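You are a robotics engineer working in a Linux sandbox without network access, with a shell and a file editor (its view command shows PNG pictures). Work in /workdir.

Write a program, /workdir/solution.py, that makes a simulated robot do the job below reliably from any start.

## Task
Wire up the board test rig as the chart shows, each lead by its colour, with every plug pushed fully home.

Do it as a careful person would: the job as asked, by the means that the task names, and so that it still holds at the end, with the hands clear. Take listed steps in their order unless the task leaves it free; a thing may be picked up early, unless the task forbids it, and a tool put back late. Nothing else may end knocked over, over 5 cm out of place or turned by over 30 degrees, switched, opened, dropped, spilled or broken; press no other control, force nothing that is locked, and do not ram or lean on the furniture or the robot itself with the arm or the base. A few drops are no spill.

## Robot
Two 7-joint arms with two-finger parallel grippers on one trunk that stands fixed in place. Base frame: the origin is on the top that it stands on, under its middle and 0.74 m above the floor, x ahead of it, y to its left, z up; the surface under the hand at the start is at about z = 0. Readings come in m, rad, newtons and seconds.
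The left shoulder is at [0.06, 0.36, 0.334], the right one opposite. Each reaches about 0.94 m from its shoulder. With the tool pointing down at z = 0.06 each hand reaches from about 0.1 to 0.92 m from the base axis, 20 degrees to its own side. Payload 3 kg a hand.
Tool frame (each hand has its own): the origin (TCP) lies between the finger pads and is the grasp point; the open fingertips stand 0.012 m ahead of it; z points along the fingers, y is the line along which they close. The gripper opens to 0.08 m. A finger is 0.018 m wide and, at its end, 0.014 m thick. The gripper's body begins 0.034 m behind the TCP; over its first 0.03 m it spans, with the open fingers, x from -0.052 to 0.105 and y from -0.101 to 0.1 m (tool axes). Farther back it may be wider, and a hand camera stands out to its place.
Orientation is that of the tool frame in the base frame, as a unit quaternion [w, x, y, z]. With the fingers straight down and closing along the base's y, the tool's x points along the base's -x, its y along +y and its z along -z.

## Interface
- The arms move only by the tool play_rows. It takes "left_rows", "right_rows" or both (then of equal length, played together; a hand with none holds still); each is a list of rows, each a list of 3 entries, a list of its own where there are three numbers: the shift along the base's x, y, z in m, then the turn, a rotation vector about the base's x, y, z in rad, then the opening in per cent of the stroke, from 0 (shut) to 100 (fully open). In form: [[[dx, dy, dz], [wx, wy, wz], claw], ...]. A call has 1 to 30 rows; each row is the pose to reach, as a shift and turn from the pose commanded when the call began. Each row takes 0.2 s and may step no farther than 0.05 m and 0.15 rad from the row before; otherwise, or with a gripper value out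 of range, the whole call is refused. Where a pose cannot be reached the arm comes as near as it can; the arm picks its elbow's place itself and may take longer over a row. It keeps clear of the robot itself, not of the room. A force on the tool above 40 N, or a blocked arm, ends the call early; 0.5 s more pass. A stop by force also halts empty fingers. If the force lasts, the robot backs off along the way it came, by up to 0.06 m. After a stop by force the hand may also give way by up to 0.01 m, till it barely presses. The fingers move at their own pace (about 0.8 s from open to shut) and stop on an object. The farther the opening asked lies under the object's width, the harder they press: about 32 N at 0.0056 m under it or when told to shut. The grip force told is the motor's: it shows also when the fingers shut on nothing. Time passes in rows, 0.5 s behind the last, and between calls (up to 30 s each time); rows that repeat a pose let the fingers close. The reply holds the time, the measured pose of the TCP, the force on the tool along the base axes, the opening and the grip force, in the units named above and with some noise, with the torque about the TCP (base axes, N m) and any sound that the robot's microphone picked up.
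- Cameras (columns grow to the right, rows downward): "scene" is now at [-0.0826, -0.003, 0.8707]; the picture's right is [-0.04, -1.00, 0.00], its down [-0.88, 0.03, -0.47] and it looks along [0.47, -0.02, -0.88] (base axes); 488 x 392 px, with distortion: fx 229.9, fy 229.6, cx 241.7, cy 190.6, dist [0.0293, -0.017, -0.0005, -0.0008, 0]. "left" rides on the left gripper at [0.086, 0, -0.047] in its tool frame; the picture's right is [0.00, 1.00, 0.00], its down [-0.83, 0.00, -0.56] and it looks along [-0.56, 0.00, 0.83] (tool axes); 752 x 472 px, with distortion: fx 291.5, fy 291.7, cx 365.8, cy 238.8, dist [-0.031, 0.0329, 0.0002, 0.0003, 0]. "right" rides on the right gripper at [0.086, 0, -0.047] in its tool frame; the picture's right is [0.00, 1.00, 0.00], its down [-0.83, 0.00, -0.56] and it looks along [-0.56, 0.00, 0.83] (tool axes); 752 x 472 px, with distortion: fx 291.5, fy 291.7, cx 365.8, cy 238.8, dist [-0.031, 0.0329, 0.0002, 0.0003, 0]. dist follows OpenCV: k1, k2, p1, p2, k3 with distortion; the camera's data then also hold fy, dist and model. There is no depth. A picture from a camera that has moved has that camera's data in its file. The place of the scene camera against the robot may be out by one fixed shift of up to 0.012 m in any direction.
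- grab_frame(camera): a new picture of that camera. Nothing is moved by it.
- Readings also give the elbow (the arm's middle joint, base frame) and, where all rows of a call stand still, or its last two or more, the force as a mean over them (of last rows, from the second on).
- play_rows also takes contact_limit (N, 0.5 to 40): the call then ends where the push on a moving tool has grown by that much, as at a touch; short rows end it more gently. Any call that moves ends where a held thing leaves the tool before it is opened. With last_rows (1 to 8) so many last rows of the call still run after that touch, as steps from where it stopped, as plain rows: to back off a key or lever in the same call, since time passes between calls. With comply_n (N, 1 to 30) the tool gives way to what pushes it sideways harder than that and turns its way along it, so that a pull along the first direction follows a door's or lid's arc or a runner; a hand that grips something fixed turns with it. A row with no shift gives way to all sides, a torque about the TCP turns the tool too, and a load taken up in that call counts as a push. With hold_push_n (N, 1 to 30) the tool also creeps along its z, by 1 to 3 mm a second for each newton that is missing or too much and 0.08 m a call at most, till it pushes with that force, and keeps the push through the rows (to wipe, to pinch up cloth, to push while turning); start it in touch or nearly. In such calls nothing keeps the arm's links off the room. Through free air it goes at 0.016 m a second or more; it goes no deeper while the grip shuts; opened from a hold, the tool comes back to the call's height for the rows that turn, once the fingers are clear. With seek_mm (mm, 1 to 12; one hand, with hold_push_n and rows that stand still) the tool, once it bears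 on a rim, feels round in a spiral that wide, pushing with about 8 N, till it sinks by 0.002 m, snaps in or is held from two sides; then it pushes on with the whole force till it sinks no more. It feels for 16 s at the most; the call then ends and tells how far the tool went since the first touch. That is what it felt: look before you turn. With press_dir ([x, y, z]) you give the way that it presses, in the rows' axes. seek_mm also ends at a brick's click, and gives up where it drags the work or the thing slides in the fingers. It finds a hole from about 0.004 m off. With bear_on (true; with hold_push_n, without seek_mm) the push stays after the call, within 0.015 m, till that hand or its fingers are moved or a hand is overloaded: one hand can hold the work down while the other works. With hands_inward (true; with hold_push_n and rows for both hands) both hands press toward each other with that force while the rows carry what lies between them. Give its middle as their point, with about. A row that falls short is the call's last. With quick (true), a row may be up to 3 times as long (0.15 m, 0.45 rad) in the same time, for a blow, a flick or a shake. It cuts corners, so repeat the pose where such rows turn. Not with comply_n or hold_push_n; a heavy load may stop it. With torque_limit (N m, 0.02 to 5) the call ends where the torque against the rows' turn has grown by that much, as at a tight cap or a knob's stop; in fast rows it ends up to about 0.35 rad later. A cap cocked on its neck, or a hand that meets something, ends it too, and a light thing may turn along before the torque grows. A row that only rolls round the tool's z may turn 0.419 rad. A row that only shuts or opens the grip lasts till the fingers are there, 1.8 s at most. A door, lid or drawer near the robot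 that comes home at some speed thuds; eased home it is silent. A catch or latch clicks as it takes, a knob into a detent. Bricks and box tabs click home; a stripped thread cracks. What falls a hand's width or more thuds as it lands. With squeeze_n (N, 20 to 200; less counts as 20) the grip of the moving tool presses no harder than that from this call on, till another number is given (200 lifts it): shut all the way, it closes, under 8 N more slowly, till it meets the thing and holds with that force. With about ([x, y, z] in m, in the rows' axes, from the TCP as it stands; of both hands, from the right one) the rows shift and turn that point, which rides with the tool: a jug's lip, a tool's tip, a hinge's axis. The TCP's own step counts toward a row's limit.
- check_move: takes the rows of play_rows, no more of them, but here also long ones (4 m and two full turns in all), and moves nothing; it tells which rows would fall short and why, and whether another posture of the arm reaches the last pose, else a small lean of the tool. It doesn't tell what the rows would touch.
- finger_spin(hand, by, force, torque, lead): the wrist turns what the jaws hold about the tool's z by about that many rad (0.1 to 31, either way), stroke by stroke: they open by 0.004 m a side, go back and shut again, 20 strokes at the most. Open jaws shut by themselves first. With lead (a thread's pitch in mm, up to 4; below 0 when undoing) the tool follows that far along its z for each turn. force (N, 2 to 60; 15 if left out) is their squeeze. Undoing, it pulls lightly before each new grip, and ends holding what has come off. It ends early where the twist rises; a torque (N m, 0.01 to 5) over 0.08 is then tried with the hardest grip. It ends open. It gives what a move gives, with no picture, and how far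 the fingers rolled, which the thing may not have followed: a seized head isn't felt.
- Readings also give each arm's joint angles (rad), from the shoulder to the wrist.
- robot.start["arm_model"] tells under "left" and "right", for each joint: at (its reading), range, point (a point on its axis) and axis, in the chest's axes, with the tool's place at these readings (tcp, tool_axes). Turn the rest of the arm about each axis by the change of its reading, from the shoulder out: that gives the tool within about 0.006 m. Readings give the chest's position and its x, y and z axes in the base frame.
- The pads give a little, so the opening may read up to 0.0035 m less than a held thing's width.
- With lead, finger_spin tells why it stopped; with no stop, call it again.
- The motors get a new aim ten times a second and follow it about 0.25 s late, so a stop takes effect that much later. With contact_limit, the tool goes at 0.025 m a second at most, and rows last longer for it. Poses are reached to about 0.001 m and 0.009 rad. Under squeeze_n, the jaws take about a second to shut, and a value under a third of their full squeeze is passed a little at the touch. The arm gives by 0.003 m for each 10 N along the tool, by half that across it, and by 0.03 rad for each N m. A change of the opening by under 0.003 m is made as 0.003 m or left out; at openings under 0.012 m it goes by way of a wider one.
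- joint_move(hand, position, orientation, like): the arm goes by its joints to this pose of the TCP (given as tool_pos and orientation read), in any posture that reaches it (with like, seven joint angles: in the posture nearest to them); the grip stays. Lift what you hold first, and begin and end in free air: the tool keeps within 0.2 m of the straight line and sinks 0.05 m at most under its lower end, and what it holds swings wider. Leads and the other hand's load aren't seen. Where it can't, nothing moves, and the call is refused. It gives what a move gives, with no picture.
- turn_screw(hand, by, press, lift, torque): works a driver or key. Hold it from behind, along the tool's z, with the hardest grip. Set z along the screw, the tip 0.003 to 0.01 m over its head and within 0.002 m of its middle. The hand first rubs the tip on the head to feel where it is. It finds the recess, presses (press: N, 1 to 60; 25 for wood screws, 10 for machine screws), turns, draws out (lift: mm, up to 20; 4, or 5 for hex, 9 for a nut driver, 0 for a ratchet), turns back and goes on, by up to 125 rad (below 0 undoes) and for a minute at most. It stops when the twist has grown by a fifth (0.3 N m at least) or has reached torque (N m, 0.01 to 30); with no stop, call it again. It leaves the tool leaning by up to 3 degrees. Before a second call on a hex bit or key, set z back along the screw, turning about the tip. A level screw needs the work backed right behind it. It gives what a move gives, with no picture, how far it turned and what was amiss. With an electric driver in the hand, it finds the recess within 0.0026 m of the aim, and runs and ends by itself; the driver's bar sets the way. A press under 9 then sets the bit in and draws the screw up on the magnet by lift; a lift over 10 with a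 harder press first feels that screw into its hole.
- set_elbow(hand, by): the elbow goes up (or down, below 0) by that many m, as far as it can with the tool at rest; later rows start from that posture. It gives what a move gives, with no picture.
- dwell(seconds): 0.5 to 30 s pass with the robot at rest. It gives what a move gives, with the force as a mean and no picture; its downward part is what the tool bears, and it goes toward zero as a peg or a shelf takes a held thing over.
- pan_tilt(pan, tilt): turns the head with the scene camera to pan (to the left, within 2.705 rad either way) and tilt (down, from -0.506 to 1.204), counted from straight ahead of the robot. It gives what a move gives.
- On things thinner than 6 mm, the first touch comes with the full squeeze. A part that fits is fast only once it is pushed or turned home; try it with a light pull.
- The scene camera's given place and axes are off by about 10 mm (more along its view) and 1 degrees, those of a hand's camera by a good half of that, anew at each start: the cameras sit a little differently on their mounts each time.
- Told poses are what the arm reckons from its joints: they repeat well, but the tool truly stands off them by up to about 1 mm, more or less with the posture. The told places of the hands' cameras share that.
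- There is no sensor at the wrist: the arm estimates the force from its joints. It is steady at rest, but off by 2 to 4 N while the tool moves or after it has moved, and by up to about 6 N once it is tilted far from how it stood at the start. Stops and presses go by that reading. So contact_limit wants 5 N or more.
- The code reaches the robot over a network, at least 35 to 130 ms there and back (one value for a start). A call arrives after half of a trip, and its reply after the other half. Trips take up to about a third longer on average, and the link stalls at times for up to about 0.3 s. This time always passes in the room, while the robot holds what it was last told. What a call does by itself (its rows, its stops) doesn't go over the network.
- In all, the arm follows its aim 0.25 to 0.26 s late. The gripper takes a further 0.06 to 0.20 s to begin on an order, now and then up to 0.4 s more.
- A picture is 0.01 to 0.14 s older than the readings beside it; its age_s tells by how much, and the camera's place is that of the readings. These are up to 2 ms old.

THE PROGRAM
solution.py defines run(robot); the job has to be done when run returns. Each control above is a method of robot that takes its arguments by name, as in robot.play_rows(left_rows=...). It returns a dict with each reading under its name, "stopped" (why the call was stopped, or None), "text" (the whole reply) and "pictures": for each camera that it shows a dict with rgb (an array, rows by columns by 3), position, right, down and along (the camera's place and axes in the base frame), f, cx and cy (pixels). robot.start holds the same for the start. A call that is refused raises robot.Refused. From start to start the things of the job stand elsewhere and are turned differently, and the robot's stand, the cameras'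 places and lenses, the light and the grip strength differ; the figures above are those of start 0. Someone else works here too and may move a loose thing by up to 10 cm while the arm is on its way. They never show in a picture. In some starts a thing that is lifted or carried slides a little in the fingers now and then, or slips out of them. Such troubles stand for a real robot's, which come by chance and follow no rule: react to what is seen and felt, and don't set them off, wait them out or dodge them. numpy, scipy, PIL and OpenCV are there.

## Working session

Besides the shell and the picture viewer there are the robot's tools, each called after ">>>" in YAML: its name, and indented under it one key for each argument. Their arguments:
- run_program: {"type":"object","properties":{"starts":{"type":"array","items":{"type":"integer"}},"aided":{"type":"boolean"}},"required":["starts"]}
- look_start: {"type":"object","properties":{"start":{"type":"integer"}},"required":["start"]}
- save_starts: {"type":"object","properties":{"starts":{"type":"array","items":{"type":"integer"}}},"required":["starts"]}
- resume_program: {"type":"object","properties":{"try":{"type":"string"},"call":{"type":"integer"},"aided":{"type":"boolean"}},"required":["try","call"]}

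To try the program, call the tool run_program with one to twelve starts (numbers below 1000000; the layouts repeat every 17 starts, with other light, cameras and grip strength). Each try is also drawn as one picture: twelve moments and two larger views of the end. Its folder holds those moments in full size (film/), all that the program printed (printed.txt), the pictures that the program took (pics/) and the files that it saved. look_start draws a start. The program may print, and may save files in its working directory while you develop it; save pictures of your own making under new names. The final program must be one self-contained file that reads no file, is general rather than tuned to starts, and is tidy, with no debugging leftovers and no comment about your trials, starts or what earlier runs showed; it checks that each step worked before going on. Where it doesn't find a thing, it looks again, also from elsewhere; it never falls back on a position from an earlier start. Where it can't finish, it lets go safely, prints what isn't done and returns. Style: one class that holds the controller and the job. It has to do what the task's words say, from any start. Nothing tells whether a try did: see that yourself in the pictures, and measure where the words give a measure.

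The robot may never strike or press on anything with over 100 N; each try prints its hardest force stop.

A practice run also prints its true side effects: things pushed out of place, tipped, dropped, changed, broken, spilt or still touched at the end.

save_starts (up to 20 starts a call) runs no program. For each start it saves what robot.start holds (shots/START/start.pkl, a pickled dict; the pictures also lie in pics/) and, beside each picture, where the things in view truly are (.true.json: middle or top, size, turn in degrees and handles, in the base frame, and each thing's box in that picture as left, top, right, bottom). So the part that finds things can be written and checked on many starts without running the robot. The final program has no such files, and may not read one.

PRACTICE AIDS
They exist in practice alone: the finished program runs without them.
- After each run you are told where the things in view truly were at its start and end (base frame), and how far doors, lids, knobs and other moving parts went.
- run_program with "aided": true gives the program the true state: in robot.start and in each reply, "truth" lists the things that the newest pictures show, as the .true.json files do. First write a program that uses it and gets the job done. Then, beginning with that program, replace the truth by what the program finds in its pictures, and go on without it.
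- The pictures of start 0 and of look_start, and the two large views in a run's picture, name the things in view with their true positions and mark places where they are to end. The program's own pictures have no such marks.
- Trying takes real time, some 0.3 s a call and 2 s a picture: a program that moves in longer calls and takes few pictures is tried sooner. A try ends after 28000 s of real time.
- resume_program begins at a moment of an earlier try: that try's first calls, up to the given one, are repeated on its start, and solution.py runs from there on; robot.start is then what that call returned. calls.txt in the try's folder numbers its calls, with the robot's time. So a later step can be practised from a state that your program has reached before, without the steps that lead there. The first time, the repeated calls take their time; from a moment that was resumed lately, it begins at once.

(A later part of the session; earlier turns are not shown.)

```bash
cd /workdir; ls; ls dev; wc -l src/*; cp -r src dev/src_v5; cat dev/mk.sh; cat src/a_head.py src/b_geom.py
```

```text
dev
pics
runs
shots
solution.py
src
start0
base.py
cam.py
ed.py
ev.py
ex1.py
ex2.py
ex3.py
ex4.py
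ex5.py
ex6.py
ex7.py
hook.py
kin.py
mk.sh
mkset.py
mkset2.py
mont.py
mot.py
over.py
pics.py
res.py
sc.py
sock.py
sol.py
src_v1
src_v2
src_v3
src_v4
t20.py
t21.py
t22.py
t23.py
t24.py
t30.py
t31.py
t32.py
t33.py
t40.py
t41.py
t42.py
t43.py
t44.py
t45.py
t50.py
t51.py
t52.py
t53.py
t54.py
tops.py
viz.py
   73 src/a_head.py
   59 src/b_geom.py
  153 src/c_kin.py
   59 src/d_cam.py
  142 src/e_sock.py
  265 src/f_plug.py
  291 src/g_plan.py
  634 src/h_job.py
 1676 total
cd /workdir; cat src/[a-h]_*.py > dev/sol.py
if [ "$1" = final ]; then cp dev/sol.py solution.py; else cat dev/sol.py dev/hook.py $1 > solution.py; fi
python3 -c "import solution" && python3 -m pyflakes dev/sol.py 2>/dev/null; rm -rf __pycache__
"""Wires up the board test rig: each lead goes, by its colour, to the sockets that the chart shows.

Poses are (position, rotation matrix) pairs in the base frame. The rig's frame has its origin on
the bench under the RAIL socket, x into the instruments and y to the left. A plug's frame has its
origin where the pin leaves the body, and x along the pin.
"""
import contextlib
import functools
import itertools
from types import SimpleNamespace

import cv2
import numpy as np
from scipy.optimize import least_squares
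from scipy.spatial import cKDTree
from scipy.spatial.transform import Rotation

# The rig: the sockets' places along its front, and each instrument's span and height.
SOCKETS = {
    "supply +": 0.329, "supply EARTH": 0.293, "supply -": 0.257,
    "current meter A": 0.201, "current meter mA": 0.165, "current meter COM": 0.129,
    "jig BAT+": 0.072, "jig BAT-": 0.036, "jig RAIL": 0.0, "jig GND": -0.036, "jig USB": -0.072,
    "voltage meter V": -0.131, "voltage meter COM": -0.167, "flash unit USB": -0.239,
}
SOCKET_HEIGHT = 0.040
INSTRUMENTS = [(0.234, 0.348, 0.110), (0.105, 0.219, 0.100), (-0.094, 0.093, 0.075),
               (-0.190, -0.110, 0.100), (-0.272, -0.205, 0.075)]

# The plugs by the colour of the lead: their sizes, the widest gap of fingers that hold one fit for use,
# and the depth at which its pin has surely entered a socket.
BODY_LENGTH, BOOT_LENGTH, EDGE_RADIUS = 0.028, 0.010, 0.0025
BANANA = SimpleNamespace(half_width=0.006, half_height=0.006, pin=0.014, widest=0.0139, entered=0.005)
USB = SimpleNamespace(half_width=0.008, half_height=0.005, pin=0.009, widest=0.0163, entered=0.0025)
PLUGS = {"black": BANANA, "red": BANANA, "green": BANANA, "yellow": BANANA, "white": USB, "blue": BANANA}

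# The colour scores at which a pixel begins to have a lead's colour, and has it wholly.
COLOUR_SCALES = {"black": (0.4, 0.8), "red": (0.3, 0.9), "green": (0.12, 0.42), "yellow": (0.35, 0.95),
                 "white": (0.05, 0.35), "blue": (0.18, 0.56)}
SHADE_SCALES = {"black": (0.2, 1.2), "white": (-0.3, 0.4)}

# The robot: the mast of the head, the left hand's waiting place, and the point between the pads
# that a hand's camera faces (tool frame).
MAST = np.zeros(3), np.array([-0.2, 0.0, 0.62])
PARK = np.array([0.60, 0.33, 0.78])
HAND_CORNERS = np.array([[0.1, 0.0, -0.06], [0.0, 0.1, -0.06], [0.0, -0.1, -0.06]])
PAD_FRONT = np.array([0.009, 0.0, 0.001])
HANDS = ("left", "right")
STROKE = 0.08
FINGER_THICKNESS = 0.014
EMPTY_GAP = 0.0005
GIVE = 0.0003  # how far an arm yields to a force, in m for each N

# The job: how far behind its front a plug is held, and the fingers' heights over the bench when
# they carry a plug, when they pass over the rig, when no plugged lead can reach them any more and
# when a whole lead hangs from them.
GRIP_BACK = 0.021
CARRY_HEIGHT = 0.095
CLEAR_HEIGHT = 0.135
FREE_HEIGHT = 0.25
HANG_HEIGHT = 0.505
OUT_LIMIT = 0.004  # a plug that seems to stand farther out of its socket is not home

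# Loose leads: the places along the rig where one may be laid, the distance between its plugs there, and
# the hand's way to land it (back from and aside of the far plug's spot, down, turned and leaning).
SLOTS = np.arange(-0.36, 0.431, 0.01)
LEAD_WIDTH = 0.05
LANDING = ((0.02, 0.02, 0.0, 2.7, 0.1), (0.02, 0.02, 0.06, 2.7, 0.2), (0.07, 0.025, 0.15, 2.7, 0.35),
           (0.11, 0.035, 0.25, 2.5, 0.4), (0.09, 0.07, 0.32, 1.3, 0.35))

CHART = {"black": ["supply -", "jig BAT-"], "red": ["supply +", "current meter A"],
         "green": ["jig GND", "voltage meter COM"], "yellow": ["current meter COM", "jig BAT+"],
         "white": ["jig USB", "flash unit USB"], "blue": ["jig RAIL", "voltage meter V"]}


# ---------------------------------------------------------------- geometry

def turn(vector):
    return Rotation.from_rotvec(vector).as_matrix()


def turn_between(start, end):
    return Rotation.from_matrix(end @ start.T).as_rotvec()


def heading(yaw, pitch=0.0):
    """A frame whose x axis points along yaw and rises by pitch."""
    return turn([0, 0, yaw]) @ turn([0, -pitch, 0])


def yaw_of(rotation):
    return np.arctan2(rotation[1, 0], rotation[0, 0])


def fingers_down(yaw=0.0, tilt=0.0):
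    """The tool's rotation with the camera behind the fingers, which lean forward by tilt."""
    return heading(yaw, tilt) @ np.diag([-1.0, 1.0, -1.0])


def place(pose, points):
    return pose[0] + np.asarray(points, float) @ pose[1].T


def within(pose, points):
    return (np.asarray(points, float) - pose[0]) @ pose[1]


def compose(outer, inner):
    return place(outer, inner[0]), outer[1] @ inner[1]


def invert(pose):
    return -pose[0] @ pose[1], pose[1].T


def shifted(pose, shift):
    return pose[0] + shift, pose[1]


def segment_distance(points, start, end):
    line = end - start
    share = np.clip((points - start) @ line / (line @ line + 1e-12), 0, 1)
    return np.linalg.norm(points - start - share[..., None] * line, axis=-1)


def box_points(xs, ys, zs, step):
    axes = [np.linspace(low, high, int((high - low) / step) + 2) for low, high in (xs, ys, zs)]
    return np.array(list(itertools.product(*axes)))


def socket_point(rig, name):
    return place(rig, [0, SOCKETS[name], SOCKET_HEIGHT])
```

```bash
cd /workdir; cat src/g_plan.py
```

```text
# ---------------------------------------------------------------- choosing grasps

HAND_POINTS = np.vstack([
    box_points((-0.022, 0.022), (-0.101, 0.101), (-0.034, -0.034), 0.011),
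    box_points((-0.028, 0.028), (-0.103, 0.103), (-0.075, -0.055), 0.03),
    box_points((-0.052, -0.029), (-0.018, 0.018), (-0.045, -0.045), 0.004),
    box_points((-0.052, -0.052), (-0.018, 0.018), (-0.082, -0.045), 0.012),
    box_points((0.094, 0.094), (-0.022, 0.022), (-0.049, -0.049), 0.011),
    box_points((0.109, 0.109), (-0.022, 0.022), (-0.068, -0.068), 0.011)])


def clearance(tool, opening, rig, plugged):
    """How far the hand stays from the instruments and the plugs in them, at a pose and straight above it."""
    outer = opening / 2 + FINGER_THICKNESS
    fingers = box_points((-0.009, 0.009), (-outer, outer), (-0.034, 0.012), 0.015)
    x, y, z = within(rig, place(tool, np.vstack([HAND_POINTS, fingers]))).T[..., None]
    blocks = [(0.0, right - 0.008, left + 0.008, top) for right, left, top in INSTRUMENTS]
    blocks += [(0.042, SOCKETS[name] - 0.008, SOCKETS[name] + 0.008, SOCKET_HEIGHT + 0.006) for name in plugged]
    depth, right, left, top = np.array(blocks).T
    gaps = np.maximum([-depth - x, np.maximum(right - y, y - left), z - top], 0)
    return np.linalg.norm(gaps, axis=0).min()


def grasp_pose(plug, grasp):
    """The tool's pose for a grasp on a lying plug or its cable."""
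    point = place(plug, grasp.point)
    point[2] = grasp.height + 0.012 * np.cos(grasp.tilt) + 0.009 * np.sin(grasp.tilt)
    return point, fingers_down(yaw_of(plug[1]) + grasp.yaw, grasp.tilt)


def under_fingers(points, tool, opening, margin=0.0):
    """The area of a bench map's points that lies under or between the open fingers."""
    frame = tool[0], heading(yaw_of(-tool[1]))
    return area_within(points, frame, (-0.011 - 2 * margin, 0.014 + margin), opening / 2 + FINGER_THICKNESS + margin)


def make_grasp(plug, point, yaw, skew, tilt, width):
    """A grasp at a point and yaw in the plug's frame. On the body, the fingertips stay above lying cables."""
    on_body = point[0] > -BODY_LENGTH and np.linalg.norm(point) < BODY_LENGTH
    grasp = SimpleNamespace(point=point, yaw=yaw + skew, tilt=tilt, on_body=on_body, height=0.0012 if on_body else 0.0003,
                            behind=0.007, ahead=plug.pose[1][:, 0],
                            opening=(width + 0.018 * abs(np.sin(skew))) / np.cos(skew) + 0.009)
    tool = grasp_pose(plug.pose, grasp)
    grasp.bodies = under_fingers(plug.bodies, tool, grasp.opening)
    grasp.lying = under_fingers(plug.lying, tool, grasp.opening, 0.001)
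    grasp.hanging = under_fingers(plug.hanging, tool, grasp.opening, 0.003)
    if on_body and grasp.lying > 12:
        grasp.height = 0.0042
    grasp.tool = grasp_pose(plug.pose, grasp)
    return grasp


def can_take(arm, rig, plugged, grasp):
    """Whether the wrist can turn that far, which is farther inward than outward, and the hand has room."""
    return (-1.6 < inward(arm) * yaw_of(-grasp.tool[1]) < 2.9
            and clearance(grasp.tool, grasp.opening, rig, plugged) > 0.0045)


def misses_near(tool, missed):
    return sum(np.linalg.norm(tool[0][:2] - point[:2]) < 0.008 for point in missed)


def hold_on(tool, plug, grasp):
    """The pose in the tool of a plug that lay flat and that the fingers have centred and squared."""
    rotation = heading(yaw_of(-tool[1]))
    front = np.r_[tool[0][:2], plug.shape.half_height] - rotation @ grasp.point
    return compose(invert(tool), (front, rotation))


def plugging_grasp(arm, rig, plugged, missed, plug, name):
    """The cost of the best grasp with which this arm can take a plug and push it into a socket, and that grasp."""
    options, point, socket = [], np.array([-GRIP_BACK, 0, 0]), (socket_point(rig, name), rig[1])
    for share, tilt in itertools.product(np.arange(0, 0.81, 0.2), np.arange(0.25, 0.56, 0.025)):
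        skew = -np.clip(yaw_of(plug.pose[1]), -share, share)
        grasp = make_grasp(plug, point, 0.0, skew, tilt, 2 * plug.shape.half_width)
        home = compose(socket, invert(hold_on(grasp.tool, plug, grasp)))
        if (grasp.bodies < 10 and misses_near(grasp.tool, missed) < 2 and can_take(arm, rig, plugged, grasp)
                and clearance(home, 2 * plug.shape.half_width + 0.009, rig, []) > 0.002):
            cost = 3 * tilt + 3 * skew ** 2 + share / 10 + (grasp.lying > 12) + min(grasp.hanging / 50, 4)
            options.append((cost, grasp, home))
    options = sorted(options, key=lambda option: option[0])[:25]
    costs = [cost + max(least_strain(arm, pose) for pose in (grasp.tool, shifted(grasp.tool, [0, 0, 0.11]), home))
             for cost, grasp, home in options]
    return (min(costs), options[np.argmin(costs)][1]) if options and min(costs) < 10 else (np.inf, None)


def socket_grasp(rig, plug, socket):
    """The most upright grasp on a plug in a socket that leaves the hand room to push it home."""
    grasp = SimpleNamespace(point=np.array([-GRIP_BACK, 0, 0]), yaw=0.0, on_body=True, behind=0.007,
                            height=SOCKET_HEIGHT - plug.shape.half_height + 0.0012,
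                            opening=2 * plug.shape.half_width + 0.009)
    for grasp.tilt in np.arange(0.25, 0.56, 0.025):
        if clearance(grasp_pose(socket, grasp), grasp.opening, rig, []) > 0.002:
            break
    grasp.tool = grasp_pose((plug.pose[0], socket[1]), grasp)
    return grasp


def fetching_grasp(arm, rig, plugged, missed, plug):
    """The cost of the best grasp anywhere on a plug or its cable, to bring it to a better place, and that grasp."""
    options = []
    for index, frame in enumerate(plug.cable[:20]):
        point, rotation = compose(invert(plug.pose), frame)
        width = 2 * plug.shape.half_width if index < 2 else 0.007
        for skew, tilt in itertools.product(np.arange(-0.9, 0.91, 0.3), (0.0, 0.2, 0.4)):
            grasp = make_grasp(plug, point, yaw_of(rotation), skew, tilt, width)
            grasp.behind, grasp.ahead = 0.01 * index, frame[1][:, 0]
            if can_take(arm, rig, plugged, grasp):
                options.append((grasp.bodies / 4 + grasp.lying / (150 if grasp.on_body else 25) + grasp.hanging / 50
                                + 4 * np.sin(skew) ** 2 + tilt + 3 * misses_near(grasp.tool, missed)
                                + (0 if grasp.on_body else 0.5 + 0.2 * index), grasp))
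    options = sorted(options, key=lambda option: option[0])[:50]
    costs = [cost + max(least_strain(arm, shifted(grasp.tool, [0, 0, up])) for up in (0, 0.11)) for cost, grasp in options]
    return (min(costs), options[np.argmin(costs)][1]) if options and min(costs) < 60 else (np.inf, None)


def sweep_start(rig, plugged, plug, tool):
    """How far aside the shut fingers come down, clear of the hanging cables, to push them out of the way."""
    options = [(np.inf, np.zeros(3))]
    for distance, angle in itertools.product(np.arange(0, 0.046, 0.0075), np.arange(16) * np.pi / 8):
        shift = distance * rig[1] @ heading(angle)[:, 0]
        start = shifted(tool, shift + [0, 0, 0.01])
        if clearance(start, 0.0, rig, plugged) > 0.004:
            taut = max(distance * np.cos(angle), 0)
            options.append((under_fingers(plug.hanging, start, 0.0, 0.003) / 25 + 25 * distance + 80 * taut, shift))
    return min(options, key=lambda option: option[0])[1]


# ---------------------------------------------------------------- choosing places

def rig_y(rig, plug):
    return within(rig, plug.middle)[1]


def clear_spots(rig, bench, colour, wanted, other_end):
    """Places for a plug to lie in front of the rig, with their costs, the best first.

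    A good place is clear of the other leads, near the rig's y = wanted, and on that side of the
    lead's other end, which is at y = other_end.
    """
    others = [lead for name, lead in bench.leads.items() if name != colour]
    unseen = bench.grid[~bench.seen][::9]
    points = within(rig, np.vstack([lead.raised for lead in others] + [unseen]))
    weights = np.concatenate([np.full(len(lead.raised), 1.5 + 2 * lead.hangs) + lead.wide for lead in others]
                             + [np.full(len(unseen), 2.0)])
    options = []
    for depth, y in itertools.product(np.arange(0.08, 0.161, 0.01), wanted + np.arange(-0.14, 0.141, 0.007)):
        if SLOTS[0] - 0.04 < y < SLOTS[-1] + 0.04:
            covered = weights @ np.exp(-((points[:, 0] + depth) / 0.03) ** 2 - ((points[:, 1] - y) / 0.028) ** 2) / 200
            width = (y - other_end) * np.sign(wanted - other_end)
            cost = (covered + 8 * abs(y - wanted) + 8 * abs(depth - 0.09) + (width < 0)
                    + 80 * max(0.045 - abs(width), 0) + 30 * max(abs(width) - 0.22, 0))
            options.append((cost, place(rig, [-depth, y, 0])))
    return sorted(options, key=lambda option: option[0])


def laying_pose(arm, spots, grasp):
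    """The cost of the best of some spots for a held plug, and the tool's pose that lays it there, facing the rig."""
    options = []
    for cost, spot in spots[:120:2]:
        pose = spot + [-grasp.behind, 0, min(grasp.tool[0][2], 0.017)], fingers_down(0, grasp.tilt)
        options.append((cost + least_strain(arm, pose) / 3, pose))
    return min(options, key=lambda option: option[0])


def lifting_path(arm, plug, grasp):
    """The cost of the best way to lift a whole lead by a plug, and its tool poses.

    The hand goes up over the lead's bend, so that a lead that is hooked into it is not dragged toward the rig.
    """
    bend, side, options = plug.cable[:20][-1][0], inward(arm), []
    for x, aside in itertools.product((0.24, 0.28, 0.32, 0.36), (-0.1, -0.05, 0.0, 0.05, 0.1, 0.15)):
        path = [(np.array([x, bend[1] + aside * side, z]), fingers_down(side * yaw))
                for z, yaw in ((0.17, 0.8), (HANG_HEIGHT - grasp.behind, 2.1))]
        options.append((15 * np.linalg.norm((path[0][0] - bend)[:2]) + max(least_strain(arm, pose) for pose in path) / 3,
                        path))
    return min(options, key=lambda option: option[0])


def landing_path(arm, rig, spots, grasp):
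    """The cost of the best spot for the far plug of a hanging lead, that spot, and the tool's poses to land it.

    The held plug is led round in a U. It always points the way it goes, so that the lead gets no twist.
    """
    side, top, options = inward(arm), HANG_HEIGHT - grasp.behind, []
    for cost, spot in spots[:90:3]:
        path = [(place((spot, rig[1]), [-back, side * aside, max(top - drop, 0.13)]),
                 rig[1] @ heading(0, -lean) @ fingers_down(side * yaw, grasp.tilt))
                for back, aside, drop, yaw, lean in LANDING]
        options.append((cost + max(least_strain(arm, pose) for pose in path) / 3, spot, path))
    return min(options, key=lambda option: option[0])


def pair_up(rig, plugs, names):
    """Pairs of a plug and a socket's name, with costs: the lead's other plug is neither covered nor dragged along."""
    pairs = []
    for plug, name in itertools.product(plugs, names):
        cost = 2 * abs(SOCKETS[name] - rig_y(rig, plug))
        for other in plugs:
            if other is not plug:
                point = within(rig, other.middle)[:2]
                leg = np.array([[-0.07, SOCKETS[name]], [point[0] - 0.17, rig_y(rig, plug)]])
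                gap = min(segment_distance(point, *leg), segment_distance(point, leg[0] * [0, 1], leg[0]))
                cost += 2.5 * np.exp(-(gap / 0.028) ** 2) + 12 * max(abs(SOCKETS[name] - point[1]) - 0.14, 0)
        pairs.append((cost, plug, name))
    return pairs


# ---------------------------------------------------------------- choosing the order

def lead_places(rig, plugs):
    """Points of a loose lead in the rig's frame, its plugs first: as it lies, and as it would lie in each slot."""
    stops, ends = (0, 5, 10, 15), (plugs * 2)[:2]
    lying = [within(rig, plug.cable[:stop + 1][-1][0])[:2] for stop in stops for plug in ends]
    laid = [[-0.09 - 0.01 * stop, side * LEAD_WIDTH / 2] for stop in stops for side in (-1, 1)]
    return np.concatenate([[lying], laid + np.outer(SLOTS, [0, 1])[:, None]])


def covering(ends, places):
    """How badly a lead that hangs in a V between two points along the rig covers a loose lead in each place."""
    depth, aside = -places[..., 0], np.abs(places[..., 1] - np.mean(ends))
    outside = aside - np.interp(depth, (0.07, 0.2), (np.ptp(ends) / 2, 0.02))
    under = (np.exp(-(np.hypot(np.maximum(outside, 0), np.maximum(depth - 0.2, 0)) / 0.03) ** 2)
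             * np.interp(-outside, (0.03, 0.07), (1.0, 0.5)))
    return 1.5 * under[:, :2].sum(1) + 0.3 * under[:, 2:].max(1)


def overlap(first, second):
    """How much two loose leads are in each other's way, for each pair of their places."""
    offsets = (first[:, None, :, None] - second[:, None]) / [0.06, 0.028]
    near = np.exp(-np.sum(offsets ** 2, -1))
    return 3 * np.maximum(near[:, :, :2].max((2, 3)), near[..., :2].max((2, 3))) + 0.5 * near.max((2, 3))


def next_action(rig, wiring, loose, linked, movable):
    """The lead to go on with, the slot to move it to (None: it is plugged in), and whether it is lifted for that.

    A plugged lead hangs over the bench in front of its sockets, where plugs are then hard to take. So all
    orders are played through, in which the leads that would be covered may first be moved to a free slot.
    """
    ends = {colour: np.array([SOCKETS[name] for name in names]) for colour, names in wiring.items()}
    places = {colour: lead_places(rig, plugs) for colour, plugs in loose.items()}
    ys = {colour: places[colour][:, :2, 1].mean(1) for colour in loose}
    goals = {colour: np.clip(ys[colour], ends[colour].min(), ends[colour].max()) for colour in loose}
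    far = {colour: np.interp(np.abs(ys[colour] - goals[colour]), (0.05, 0.19, 0.5), (0, 0.3, 6)) for colour in loose}
    covered = {(top, lead): covering(ends[top], places[lead]) for top in wiring for lead in loose}
    crowded = {pair: overlap(places[pair[0]], places[pair[1]]) for pair in itertools.permutations(loose, 2)}
    base_y = np.abs(np.r_[0, SLOTS] + rig[0][1])

    def hindered(top, lead, at):
        """A lead is covered by the one that is plugged in, or lies on that one's way to its sockets."""
        return covered[top, lead] + ((ys[lead] - ys[top][at[top]]) * (ys[lead] - goals[top][at[top]]) < 0)

    def hooks(at, *leads):
        return 2.5 * sum(pair.issuperset(leads) and not any(map(at.get, pair)) for pair in linked)

    def picking(lead, others, at):
        costs = [sum(plug.crowding.get(other, 0) for other in others if not at[other]) for plug in loose[lead]]
        return (min(costs) + 0.5 * max(costs)) * (not at[lead])

    def moving(lead, others, at):
        """The costs of moving a lead to each slot, and for which it has to be lifted rather than shifted."""
        lifted = np.abs(ys[lead] - ys[lead][0]) > (0 if hooks(at, lead) else 0.2)
        for other in others:
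            lifted |= (ys[other][at[other]] - ys[lead][0]) * (ys[other][at[other]] - ys[lead]) < 0
        barred = (base_y > np.where(lifted, 0.26, 0.49)) | lifted & (PLUGS[lead] is USB) | (lead not in movable)
        return (1 + 0.3 * lifted + 100 * barred + sum(crowded[lead, other][:, at[other]] for other in others)
                + sum(covered[top, lead] for top in wiring if top != lead and top not in others)), lifted

    def outcome(order):
        at, total, actions = dict.fromkeys(order, 0), 0.0, []
        for turn_number, colour in enumerate(order):
            later = order[turn_number + 1:]
            for rank, lead in [*enumerate(later, 1), (0, colour)]:
                if at[lead] or hooks(at, lead, colour) + (rank and hindered(colour, lead, at)[0]) < 0.3:
                    continue
                others = [other for other in (colour, *later) if other != lead]
                costs, lifted = moving(lead, others, at)
                costs[0] = hooks(at, lead)
                slot = np.argmin(costs + far[lead] + sum(hindered(top, lead, at) for top in others[:rank]))
                if slot:
                    total += costs[slot] + picking(lead, others, at) + 0.01 * len(later)
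                    at[lead] = slot
                    actions.append((lead, SLOTS[slot - 1], bool(lifted[slot])))
            total += (far[colour][at[colour]] + hooks(at, colour) + picking(colour, later, at)
                      + sum(hindered(colour, lead, at)[at[lead]] for lead in later))
            actions.append((colour, None, False))
        return total, actions

    return min(map(outcome, itertools.permutations(loose)), key=lambda result: result[0])[1][0]
```

```bash
cd /workdir; sed -n 1,330p src/h_job.py
```

```text
# ---------------------------------------------------------------- the controller and the job

class RigWirer:
    """One hand works at a time while the other waits aside. A step that fails raises RuntimeError."""

    def __init__(self, robot):
        self.robot = robot
        self.state = robot.start
        self.hand = None
        self.arms, self.nominal, self.opening, self.mount_error, self.rigs = {}, {}, {}, {}, {}
        for hand in HANDS:
            self.arms[hand] = arm_model(robot.start["arm_model"][hand], np.array(robot.start["chest position"]))
            self.nominal[hand] = compose(invert(self.pose(hand)), told_pose(robot.start["pictures"][hand]))
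            self.opening[hand] = robot.start[hand + "_finger_gap"]
            self.mount_error[hand] = np.zeros(6)
        self.wiring = {}
        self.plugged = {}
        self.loose = {colour: [] for colour in PLUGS}
        self.linked = set()
        self.moves = dict.fromkeys(PLUGS, 0)
        self.missed = []
        self.held = None
        self.heard = {"snap": 0, "pop": 0}

    # ------------------------------------------------------------ readings and motion

    @property
    def arm(self):
        return self.arms[self.hand]

    @property
    def rig(self):
        return self.rigs[self.hand]

    @property
    def gap(self):
        return self.state[self.hand + "_finger_gap"]

    @property
    def force(self):
        return np.array(self.state.get(self.hand + "_mean force", self.state[self.hand + "_force"]))

    @property
    def angles(self):
        return np.array(self.state[self.hand + "_joint angles"])

    def pose(self, hand=None):
        hand = hand or self.hand
        rotation = Rotation.from_quat(np.roll(self.state[hand + "_orientation"], -1))
        return np.array(self.state[hand + "_tool_pos"]), rotation.as_matrix()

    def call(self, control, **arguments):
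        """Calls one of the robot's controls, and listens for plugs that snap in or pop out."""
        reply = control(**arguments)
        for sound in self.heard:
            self.heard[sound] += str(reply.get("heard")).count(sound)
        return reply

    def picture(self, camera):
        return self.call(self.robot.grab_frame, camera=camera)["pictures"][camera]

    def look(self):
        return make_view(self.picture(self.hand), self.nominal[self.hand], self.mount_error[self.hand])

    def play(self, shift=(0, 0, 0), swing=(0, 0, 0), step=0.02, hold=0, **limits):
        """Shifts and turns the tool evenly. With limits, tells whether one of them stopped the motion."""
        count = int(np.clip(np.ceil(max(np.linalg.norm(shift) / step, np.linalg.norm(swing) / 0.1)), 1, 30 - hold))
        claw = float(np.clip(100 * self.opening[self.hand] / STROKE, 0, 100))
        rows = [[[float(v) * k / count for v in shift], [float(v) * k / count for v in swing], claw]
                for k in [*range(1, count + 1), *[count] * hold]]
        self.state = self.call(self.robot.play_rows, **{self.hand + "_rows": rows}, **limits)
        if self.state["stopped"] and not limits:
            raise RuntimeError(self.state["stopped"])
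        return bool(self.state["stopped"])

    def move(self, goal, **options):
        """A short straight move. With limits, tells whether one of them stopped it."""
        position, rotation = self.pose()
        stopped = self.play(goal[0] - position, turn_between(rotation, goal[1]), **options)
        if not stopped and np.linalg.norm(self.pose()[0] - goal[0]) > 0.008:
            raise RuntimeError("the arm fell short of its goal")
        return stopped

    def set_fingers(self, opening):
        if abs(opening - self.opening[self.hand]) > 0.001:
            self.opening[self.hand] = opening
            self.play(hold=2)

    def travel(self, *goals, tolerance=0.015, onward=None):
        """A long move near the straight lines through some poses, in postures that keep the elbow in and up."""
        path = plan_path(self.arm, self.angles, [self.pose(), *goals], onward, tolerance, 2 if self.held else 100)
        if path is None:
            raise RuntimeError("the way is out of the arm's reach")
        for pose, like in path:
            if self.held and self.carry(pose, like):
                continue
            try:
                self.drive(self.robot.joint_move, position=pose[0].tolist(), like=like.tolist(),
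                           orientation=np.roll(Rotation.from_matrix(pose[1]).as_quat(), 1).tolist())
            except self.robot.Refused:
                if self.extra_strain(like) > 15 and self.angles[1] < 0:
                    self.drive(self.robot.set_elbow, by=0.1)
                self.move(pose)

    def drive(self, control, **arguments):
        self.state = self.call(control, hand=self.hand, **arguments)
        if self.state["stopped"]:
            raise RuntimeError(self.state["stopped"])

    def extra_strain(self, like):
        return -np.diff(strain(self.arm, np.array([self.angles, like])))[0]

    def carry(self, goal, like):
        """A slow move that ends as soon as the held lead pulls. Tells whether the arm kept to the planned posture."""
        position, rotation = self.pose()
        if self.play(goal[0] - position, turn_between(rotation, goal[1]), step=0.01, contact_limit=10):
            raise RuntimeError("the lead is caught or has left the fingers")
        drifted = goal[0][2] > 0.15 and np.abs(self.angles - like).max() > 0.3
        return not drifted and self.extra_strain(like) < 6 and np.linalg.norm(self.pose()[0] - goal[0]) < 0.005

    def rise(self, height=CLEAR_HEIGHT):
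        """Takes the hand straight up, and frees the open fingers of a cable that holds them back."""
        for opening, reach, limit in ((0.07, 1, 10), (0.07, 1, 10), (0.006, 1, 10), (0.07, 2, 10), (0.006, 2, 10),
                                      (0.07, 2, 22), (0.006, 1, 22)):
            up = height - self.pose()[0][2]
            if up < 0.01 or not self.play([0, 0, up], step=0.006, contact_limit=limit) or self.held:
                return
            self.shed_cable(opening, reach)
        raise RuntimeError("a cable holds the hand back")

    def shed_cable(self, opening, reach):
        """A cable hangs on a finger or round both: they open wide or nearly shut, and give way to its pull."""
        position, rotation = self.pose()
        side = rotation[:, 1] * np.sign(self.force @ rotation[:, 1])
        self.play([0, 0, np.clip(0.075 - position[2], -0.02 * reach, 0)])
        self.opening[self.hand] = opening
        self.play(0.04 * reach * side * [1, 1, 0] * (opening > 0.01), step=0.008, hold=3, contact_limit=10)

    def park(self):
        self.rise()
        self.travel((PARK * [1, -inward(self.arm), 1], fingers_down(0, 0.7)), tolerance=0.05)

    def use(self, hand):
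        if hand != self.hand:
            self.park()
            self.hand = hand
            self.travel((np.array([0.42, -0.2 * inward(self.arms[hand]), 0.35]), fingers_down()), tolerance=0.05)

    # ------------------------------------------------------------ finding the rig

    def find_rig(self):
        """Parks the hands, spots the rig with the head and measures it with each hand's camera."""
        for self.hand in HANDS:
            self.opening[self.hand], (x, _, z) = 0.0, self.pose()[0]
            self.play([min(0.46 - x, 0), 0, max(0.52 - z, 0)], hold=2)
            self.park()
        pan, tilt = self.state["head pan, tilt"]
        for turn_by, lift_by in ((0, 0), (0, 0.15), (0.3, 0.1), (-0.3, 0.1)):
            if turn_by or lift_by:
                self.state = self.call(self.robot.pan_tilt, pan=pan + turn_by, tilt=tilt - lift_by)
            guess = spot_rig(make_view(self.picture("scene")))
            if guess:
                break
        else:
            raise RuntimeError("the rig was not found")
        for hand in HANDS:
            self.use(hand)
            guess = self.measure_rig(guess)
            for aside in (0.0, -0.2 * inward(self.arms[hand])):
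                self.look_down(place(guess, [-0.19, aside, 0]), 0.24)
                self.linked |= {pair for pair in crossings(self.loose) if self.far_apart(pair)}

    def measure_rig(self, guess):
        """Pictures of the sockets from several sides give the rig's pose and how the camera sits."""
        side = 1 if self.hand == "left" else -1
        for extra in (0.0, 0.03, -0.03):
            pictures, rig = [], None
            for back, aside, height, yaw, tilt in ((0.10, 0.10, 0.15, 0.0, 0.5), (0.09, 0.02, 0.10, 0.3, 0.4),
                                                   (0.09, 0.14, 0.10, -0.3, 0.4), (0.07, 0.06, 0.07, 0.0, 0.2)):
                self.travel((place(rig or guess, [-back, side * aside + extra, height]),
                             fingers_down(side * yaw, tilt)), tolerance=0.025)
                pictures.append(self.picture(self.hand))
                rig = rig or match_sockets(make_view(pictures[-1]), guess)
                if rig is None:
                    break
            self.rise()
            result = rig and adjust(pictures, self.nominal[self.hand], rig)
            if result:
                self.rigs[self.hand], self.mount_error[self.hand] = result
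                return self.rig
        raise RuntimeError("the sockets were not found")

    # ------------------------------------------------------------ finding the plugs

    def free_sockets(self, colour):
        return [name for name in self.wiring[colour] if name not in self.plugged]

    def far_apart(self, colours):
        """Whether leads go to such different parts of the rig that they must not be hooked into each other."""
        return np.ptp([np.mean([SOCKETS[name] for name in self.wiring[colour]]) for colour in colours]) > 0.15

    def look_down(self, point, height=0.15, nearest=-0.09):
        """Maps the bench from above a point and notes the loose plugs that show."""
        if point[1] * inward(self.arm) > 0.2 and len(self.rigs) == 2:
            self.use("left" if point[1] > 0 else "right")
        x, y, _ = within(self.rig, point)
        self.rise()
        self.travel((place(self.rig, [min(x, nearest) + 0.065, y, height]), self.rig[1] @ fingers_down(0, -0.35)))
        bench = bench_map(self.look(), self.rig, self.plugged)
        bench.leads, bench.plugs = map_leads(bench, self.rig, self.plugged), {}
        for colour in self.wiring:
            count = len(self.free_sockets(colour))
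            found = bench.plugs[colour] = find_plugs(bench, self.rig, colour)[:count] if count else []
            for plug in found:
                survey_plug(plug, bench.leads)
            unseen = [old for old in self.loose[colour] if (height > 0.2 or not on_map(bench, old.middle))
                      and all(np.linalg.norm(old.middle - plug.middle) > 0.03 for plug in found)]
            self.loose[colour] = (found + unseen)[:count]
        return bench

    def survey(self):
        for y in sorted((-0.19, 0.19), key=lambda y: abs(y - self.pose()[0][1])):
            self.look_down(np.array([self.rig[0][0] - 0.19, y, 0]), 0.24)

    def locate(self, colour, rank=lambda plug: 0):
        """A bench map from right above a lead's loose plugs, or above the first in rank if they lie apart.

        The bench is searched if they are not where they were last seen.
        """
        search = [(-0.17, y, 0.24) for y in (0.25, -0.25)] + [(-0.1, y, 0.15) for y in np.arange(-0.3, 0.41, 0.14)]
        search += [(-0.26, y, 0.24) for y in (0.35, 0.12, -0.12, -0.35)]
        for looks in range(22):
            if self.loose[colour]:
                self.loose[colour].sort(key=rank)
                points = [plug.middle for plug in self.loose[colour]]
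                point = np.mean(points, 0) if np.ptp(points, axis=0).max() < 0.09 else points[0]
                del self.loose[colour][0]
                bench = self.look_down(point)
                if any(np.linalg.norm(plug.middle - point) < 0.06 or looks > 2 for plug in bench.plugs[colour]):
                    return bench
            elif search:
                x, y, height = search.pop(0)
                self.look_down(place(self.rig, [x, y, 0]), height)
        raise LookupError("no loose plug was found")

    # ------------------------------------------------------------ handling a plug

    def check_hold(self, shape):
        if not 2 * shape.half_width - 0.0028 < self.gap < shape.widest:
            raise RuntimeError("the plug is not between the fingers")

    def take(self, plug, grasp, bench):
        """Shuts the fingers on a plug or its cable, after a second look from close by.

        Among hanging cables the fingers come down shut and push them aside, so that none gets between them.
        """
        tool = grasp.tool
        self.missed.append(tool[0])
        self.travel((np.r_[tool[0][:2], CLEAR_HEIGHT], tool[1]), onward=tool)
        self.opening[self.hand] = 0.0 if grasp.hanging > 4 else grasp.opening
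        self.move(shifted(tool, [0, 0, 0.046]), hold=1)
        if grasp.on_body:
            pose, fits = fit_plug(self.look(), grey_near(bench, plug.middle), plug.colour, plug.pose,
                                  [0.002, 0.003, 0.001, 0.05, 0.03, 0.06], 10.0)
            if fits.sum() > 20 and fits.mean() > 0.4:
                tool = grasp_pose(pose, grasp)
            elif grasp.hanging + grasp.lying == 0:
                raise RuntimeError("the plug is no longer where it was seen")
        above = shifted(tool, [0, 0, 0.0145 - grasp.height])
        if self.opening[self.hand] == 0:
            start = shifted(above, sweep_start(self.rig, self.plugged, plug, tool))
            self.move(shifted(start, [0, 0, 0.032]), hold=1)
            self.move(start, step=0.005, contact_limit=8)
            self.move(above, step=0.005, contact_limit=8)
            self.set_fingers(grasp.opening)
        else:
            self.move(shifted(above, [0, 0, 0.006]))
        self.move(tool, step=0.003, contact_limit=7)
        short = self.pose()[0] - tool[0]
        if np.linalg.norm(short) > 0.0055 or grasp.height + short[2] > plug.shape.half_height + 0.0005:
            raise RuntimeError("something lies under the hand")
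        self.set_fingers(0.0)
        if grasp.on_body:
            self.check_hold(plug.shape)
        elif not EMPTY_GAP < self.gap < 0.008:
            raise RuntimeError("the cable is not between the fingers")
        self.missed.pop()

    def draw_back(self, grasp):
        """Brings the held plug far enough from the rig to pass up between the plugs that are in."""
        room = within(self.rig, self.pose()[0])[0] + min(0.08 + grasp.behind, 0.14)
        if room > 0.002:
            self.play(-room * self.rig[1][:, 0] + [0, 0, 0.002], step=0.005, contact_limit=25)

    def lift(self, plug, grasp):
        """Draws a plug out from under the cables that cross it and lifts it."""
        x, y, _ = within(plug.pose, plug.hanging).T
        crossing = x[(np.abs(y) < 0.008) & (x > -0.02 - 2 * grasp.behind) & (x < plug.shape.pin + 0.003)]
        if len(crossing) > 10:
            self.play(-min(plug.shape.pin + 0.006 - np.median(crossing), 0.045) * grasp.ahead + [0, 0, 0.003],
                      step=0.005, contact_limit=8)
        self.draw_back(grasp)
        self.rise(CARRY_HEIGHT)

    def lay_out(self, step):
        """Lifts a whole lead till it hangs free of all others, and lands its far plug on a clear spot."""
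        colour = step.plug.colour
        self.travel(*step.lifting, onward=step.landing[0], tolerance=0.025)
        self.linked = {pair for pair in self.linked if colour not in pair}
        self.travel(*step.landing, onward=(step.far_spot + [0.02, 0, CARRY_HEIGHT], fingers_down(0, step.grasp.tilt)))
        self.loose[colour] = [laid_plug(step.far_spot)]

    def lay_down(self, step):
        """Lays the held plug on a clear place, trailing it so that it lies straight."""
        plug, grasp = step.plug, step.grasp
        _, pose = laying_pose(self.arm, step.spots, grasp)
        trail = np.array([0 if grasp.on_body else min(grasp.behind, 0.04), 0, 0])
        self.travel((np.r_[(pose[0] + trail)[:2], CARRY_HEIGHT], pose[1]), onward=pose)
        self.move(shifted(pose, trail + [0, 0, 0.04]))
        self.move(pose, step=0.005, contact_limit=7)
        self.loose[plug.colour] = [laid_plug(pose[0] * [1, 1, 0] + [grasp.behind, 0, 0]), *self.other_plugs(plug)]
        self.release()

    def other_plugs(self, plug):
        return [other for other in self.loose[plug.colour] if other is not plug]

    def release(self):
        self.held = None
        self.set_fingers(max(self.gap + 0.009, 0.015))
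```

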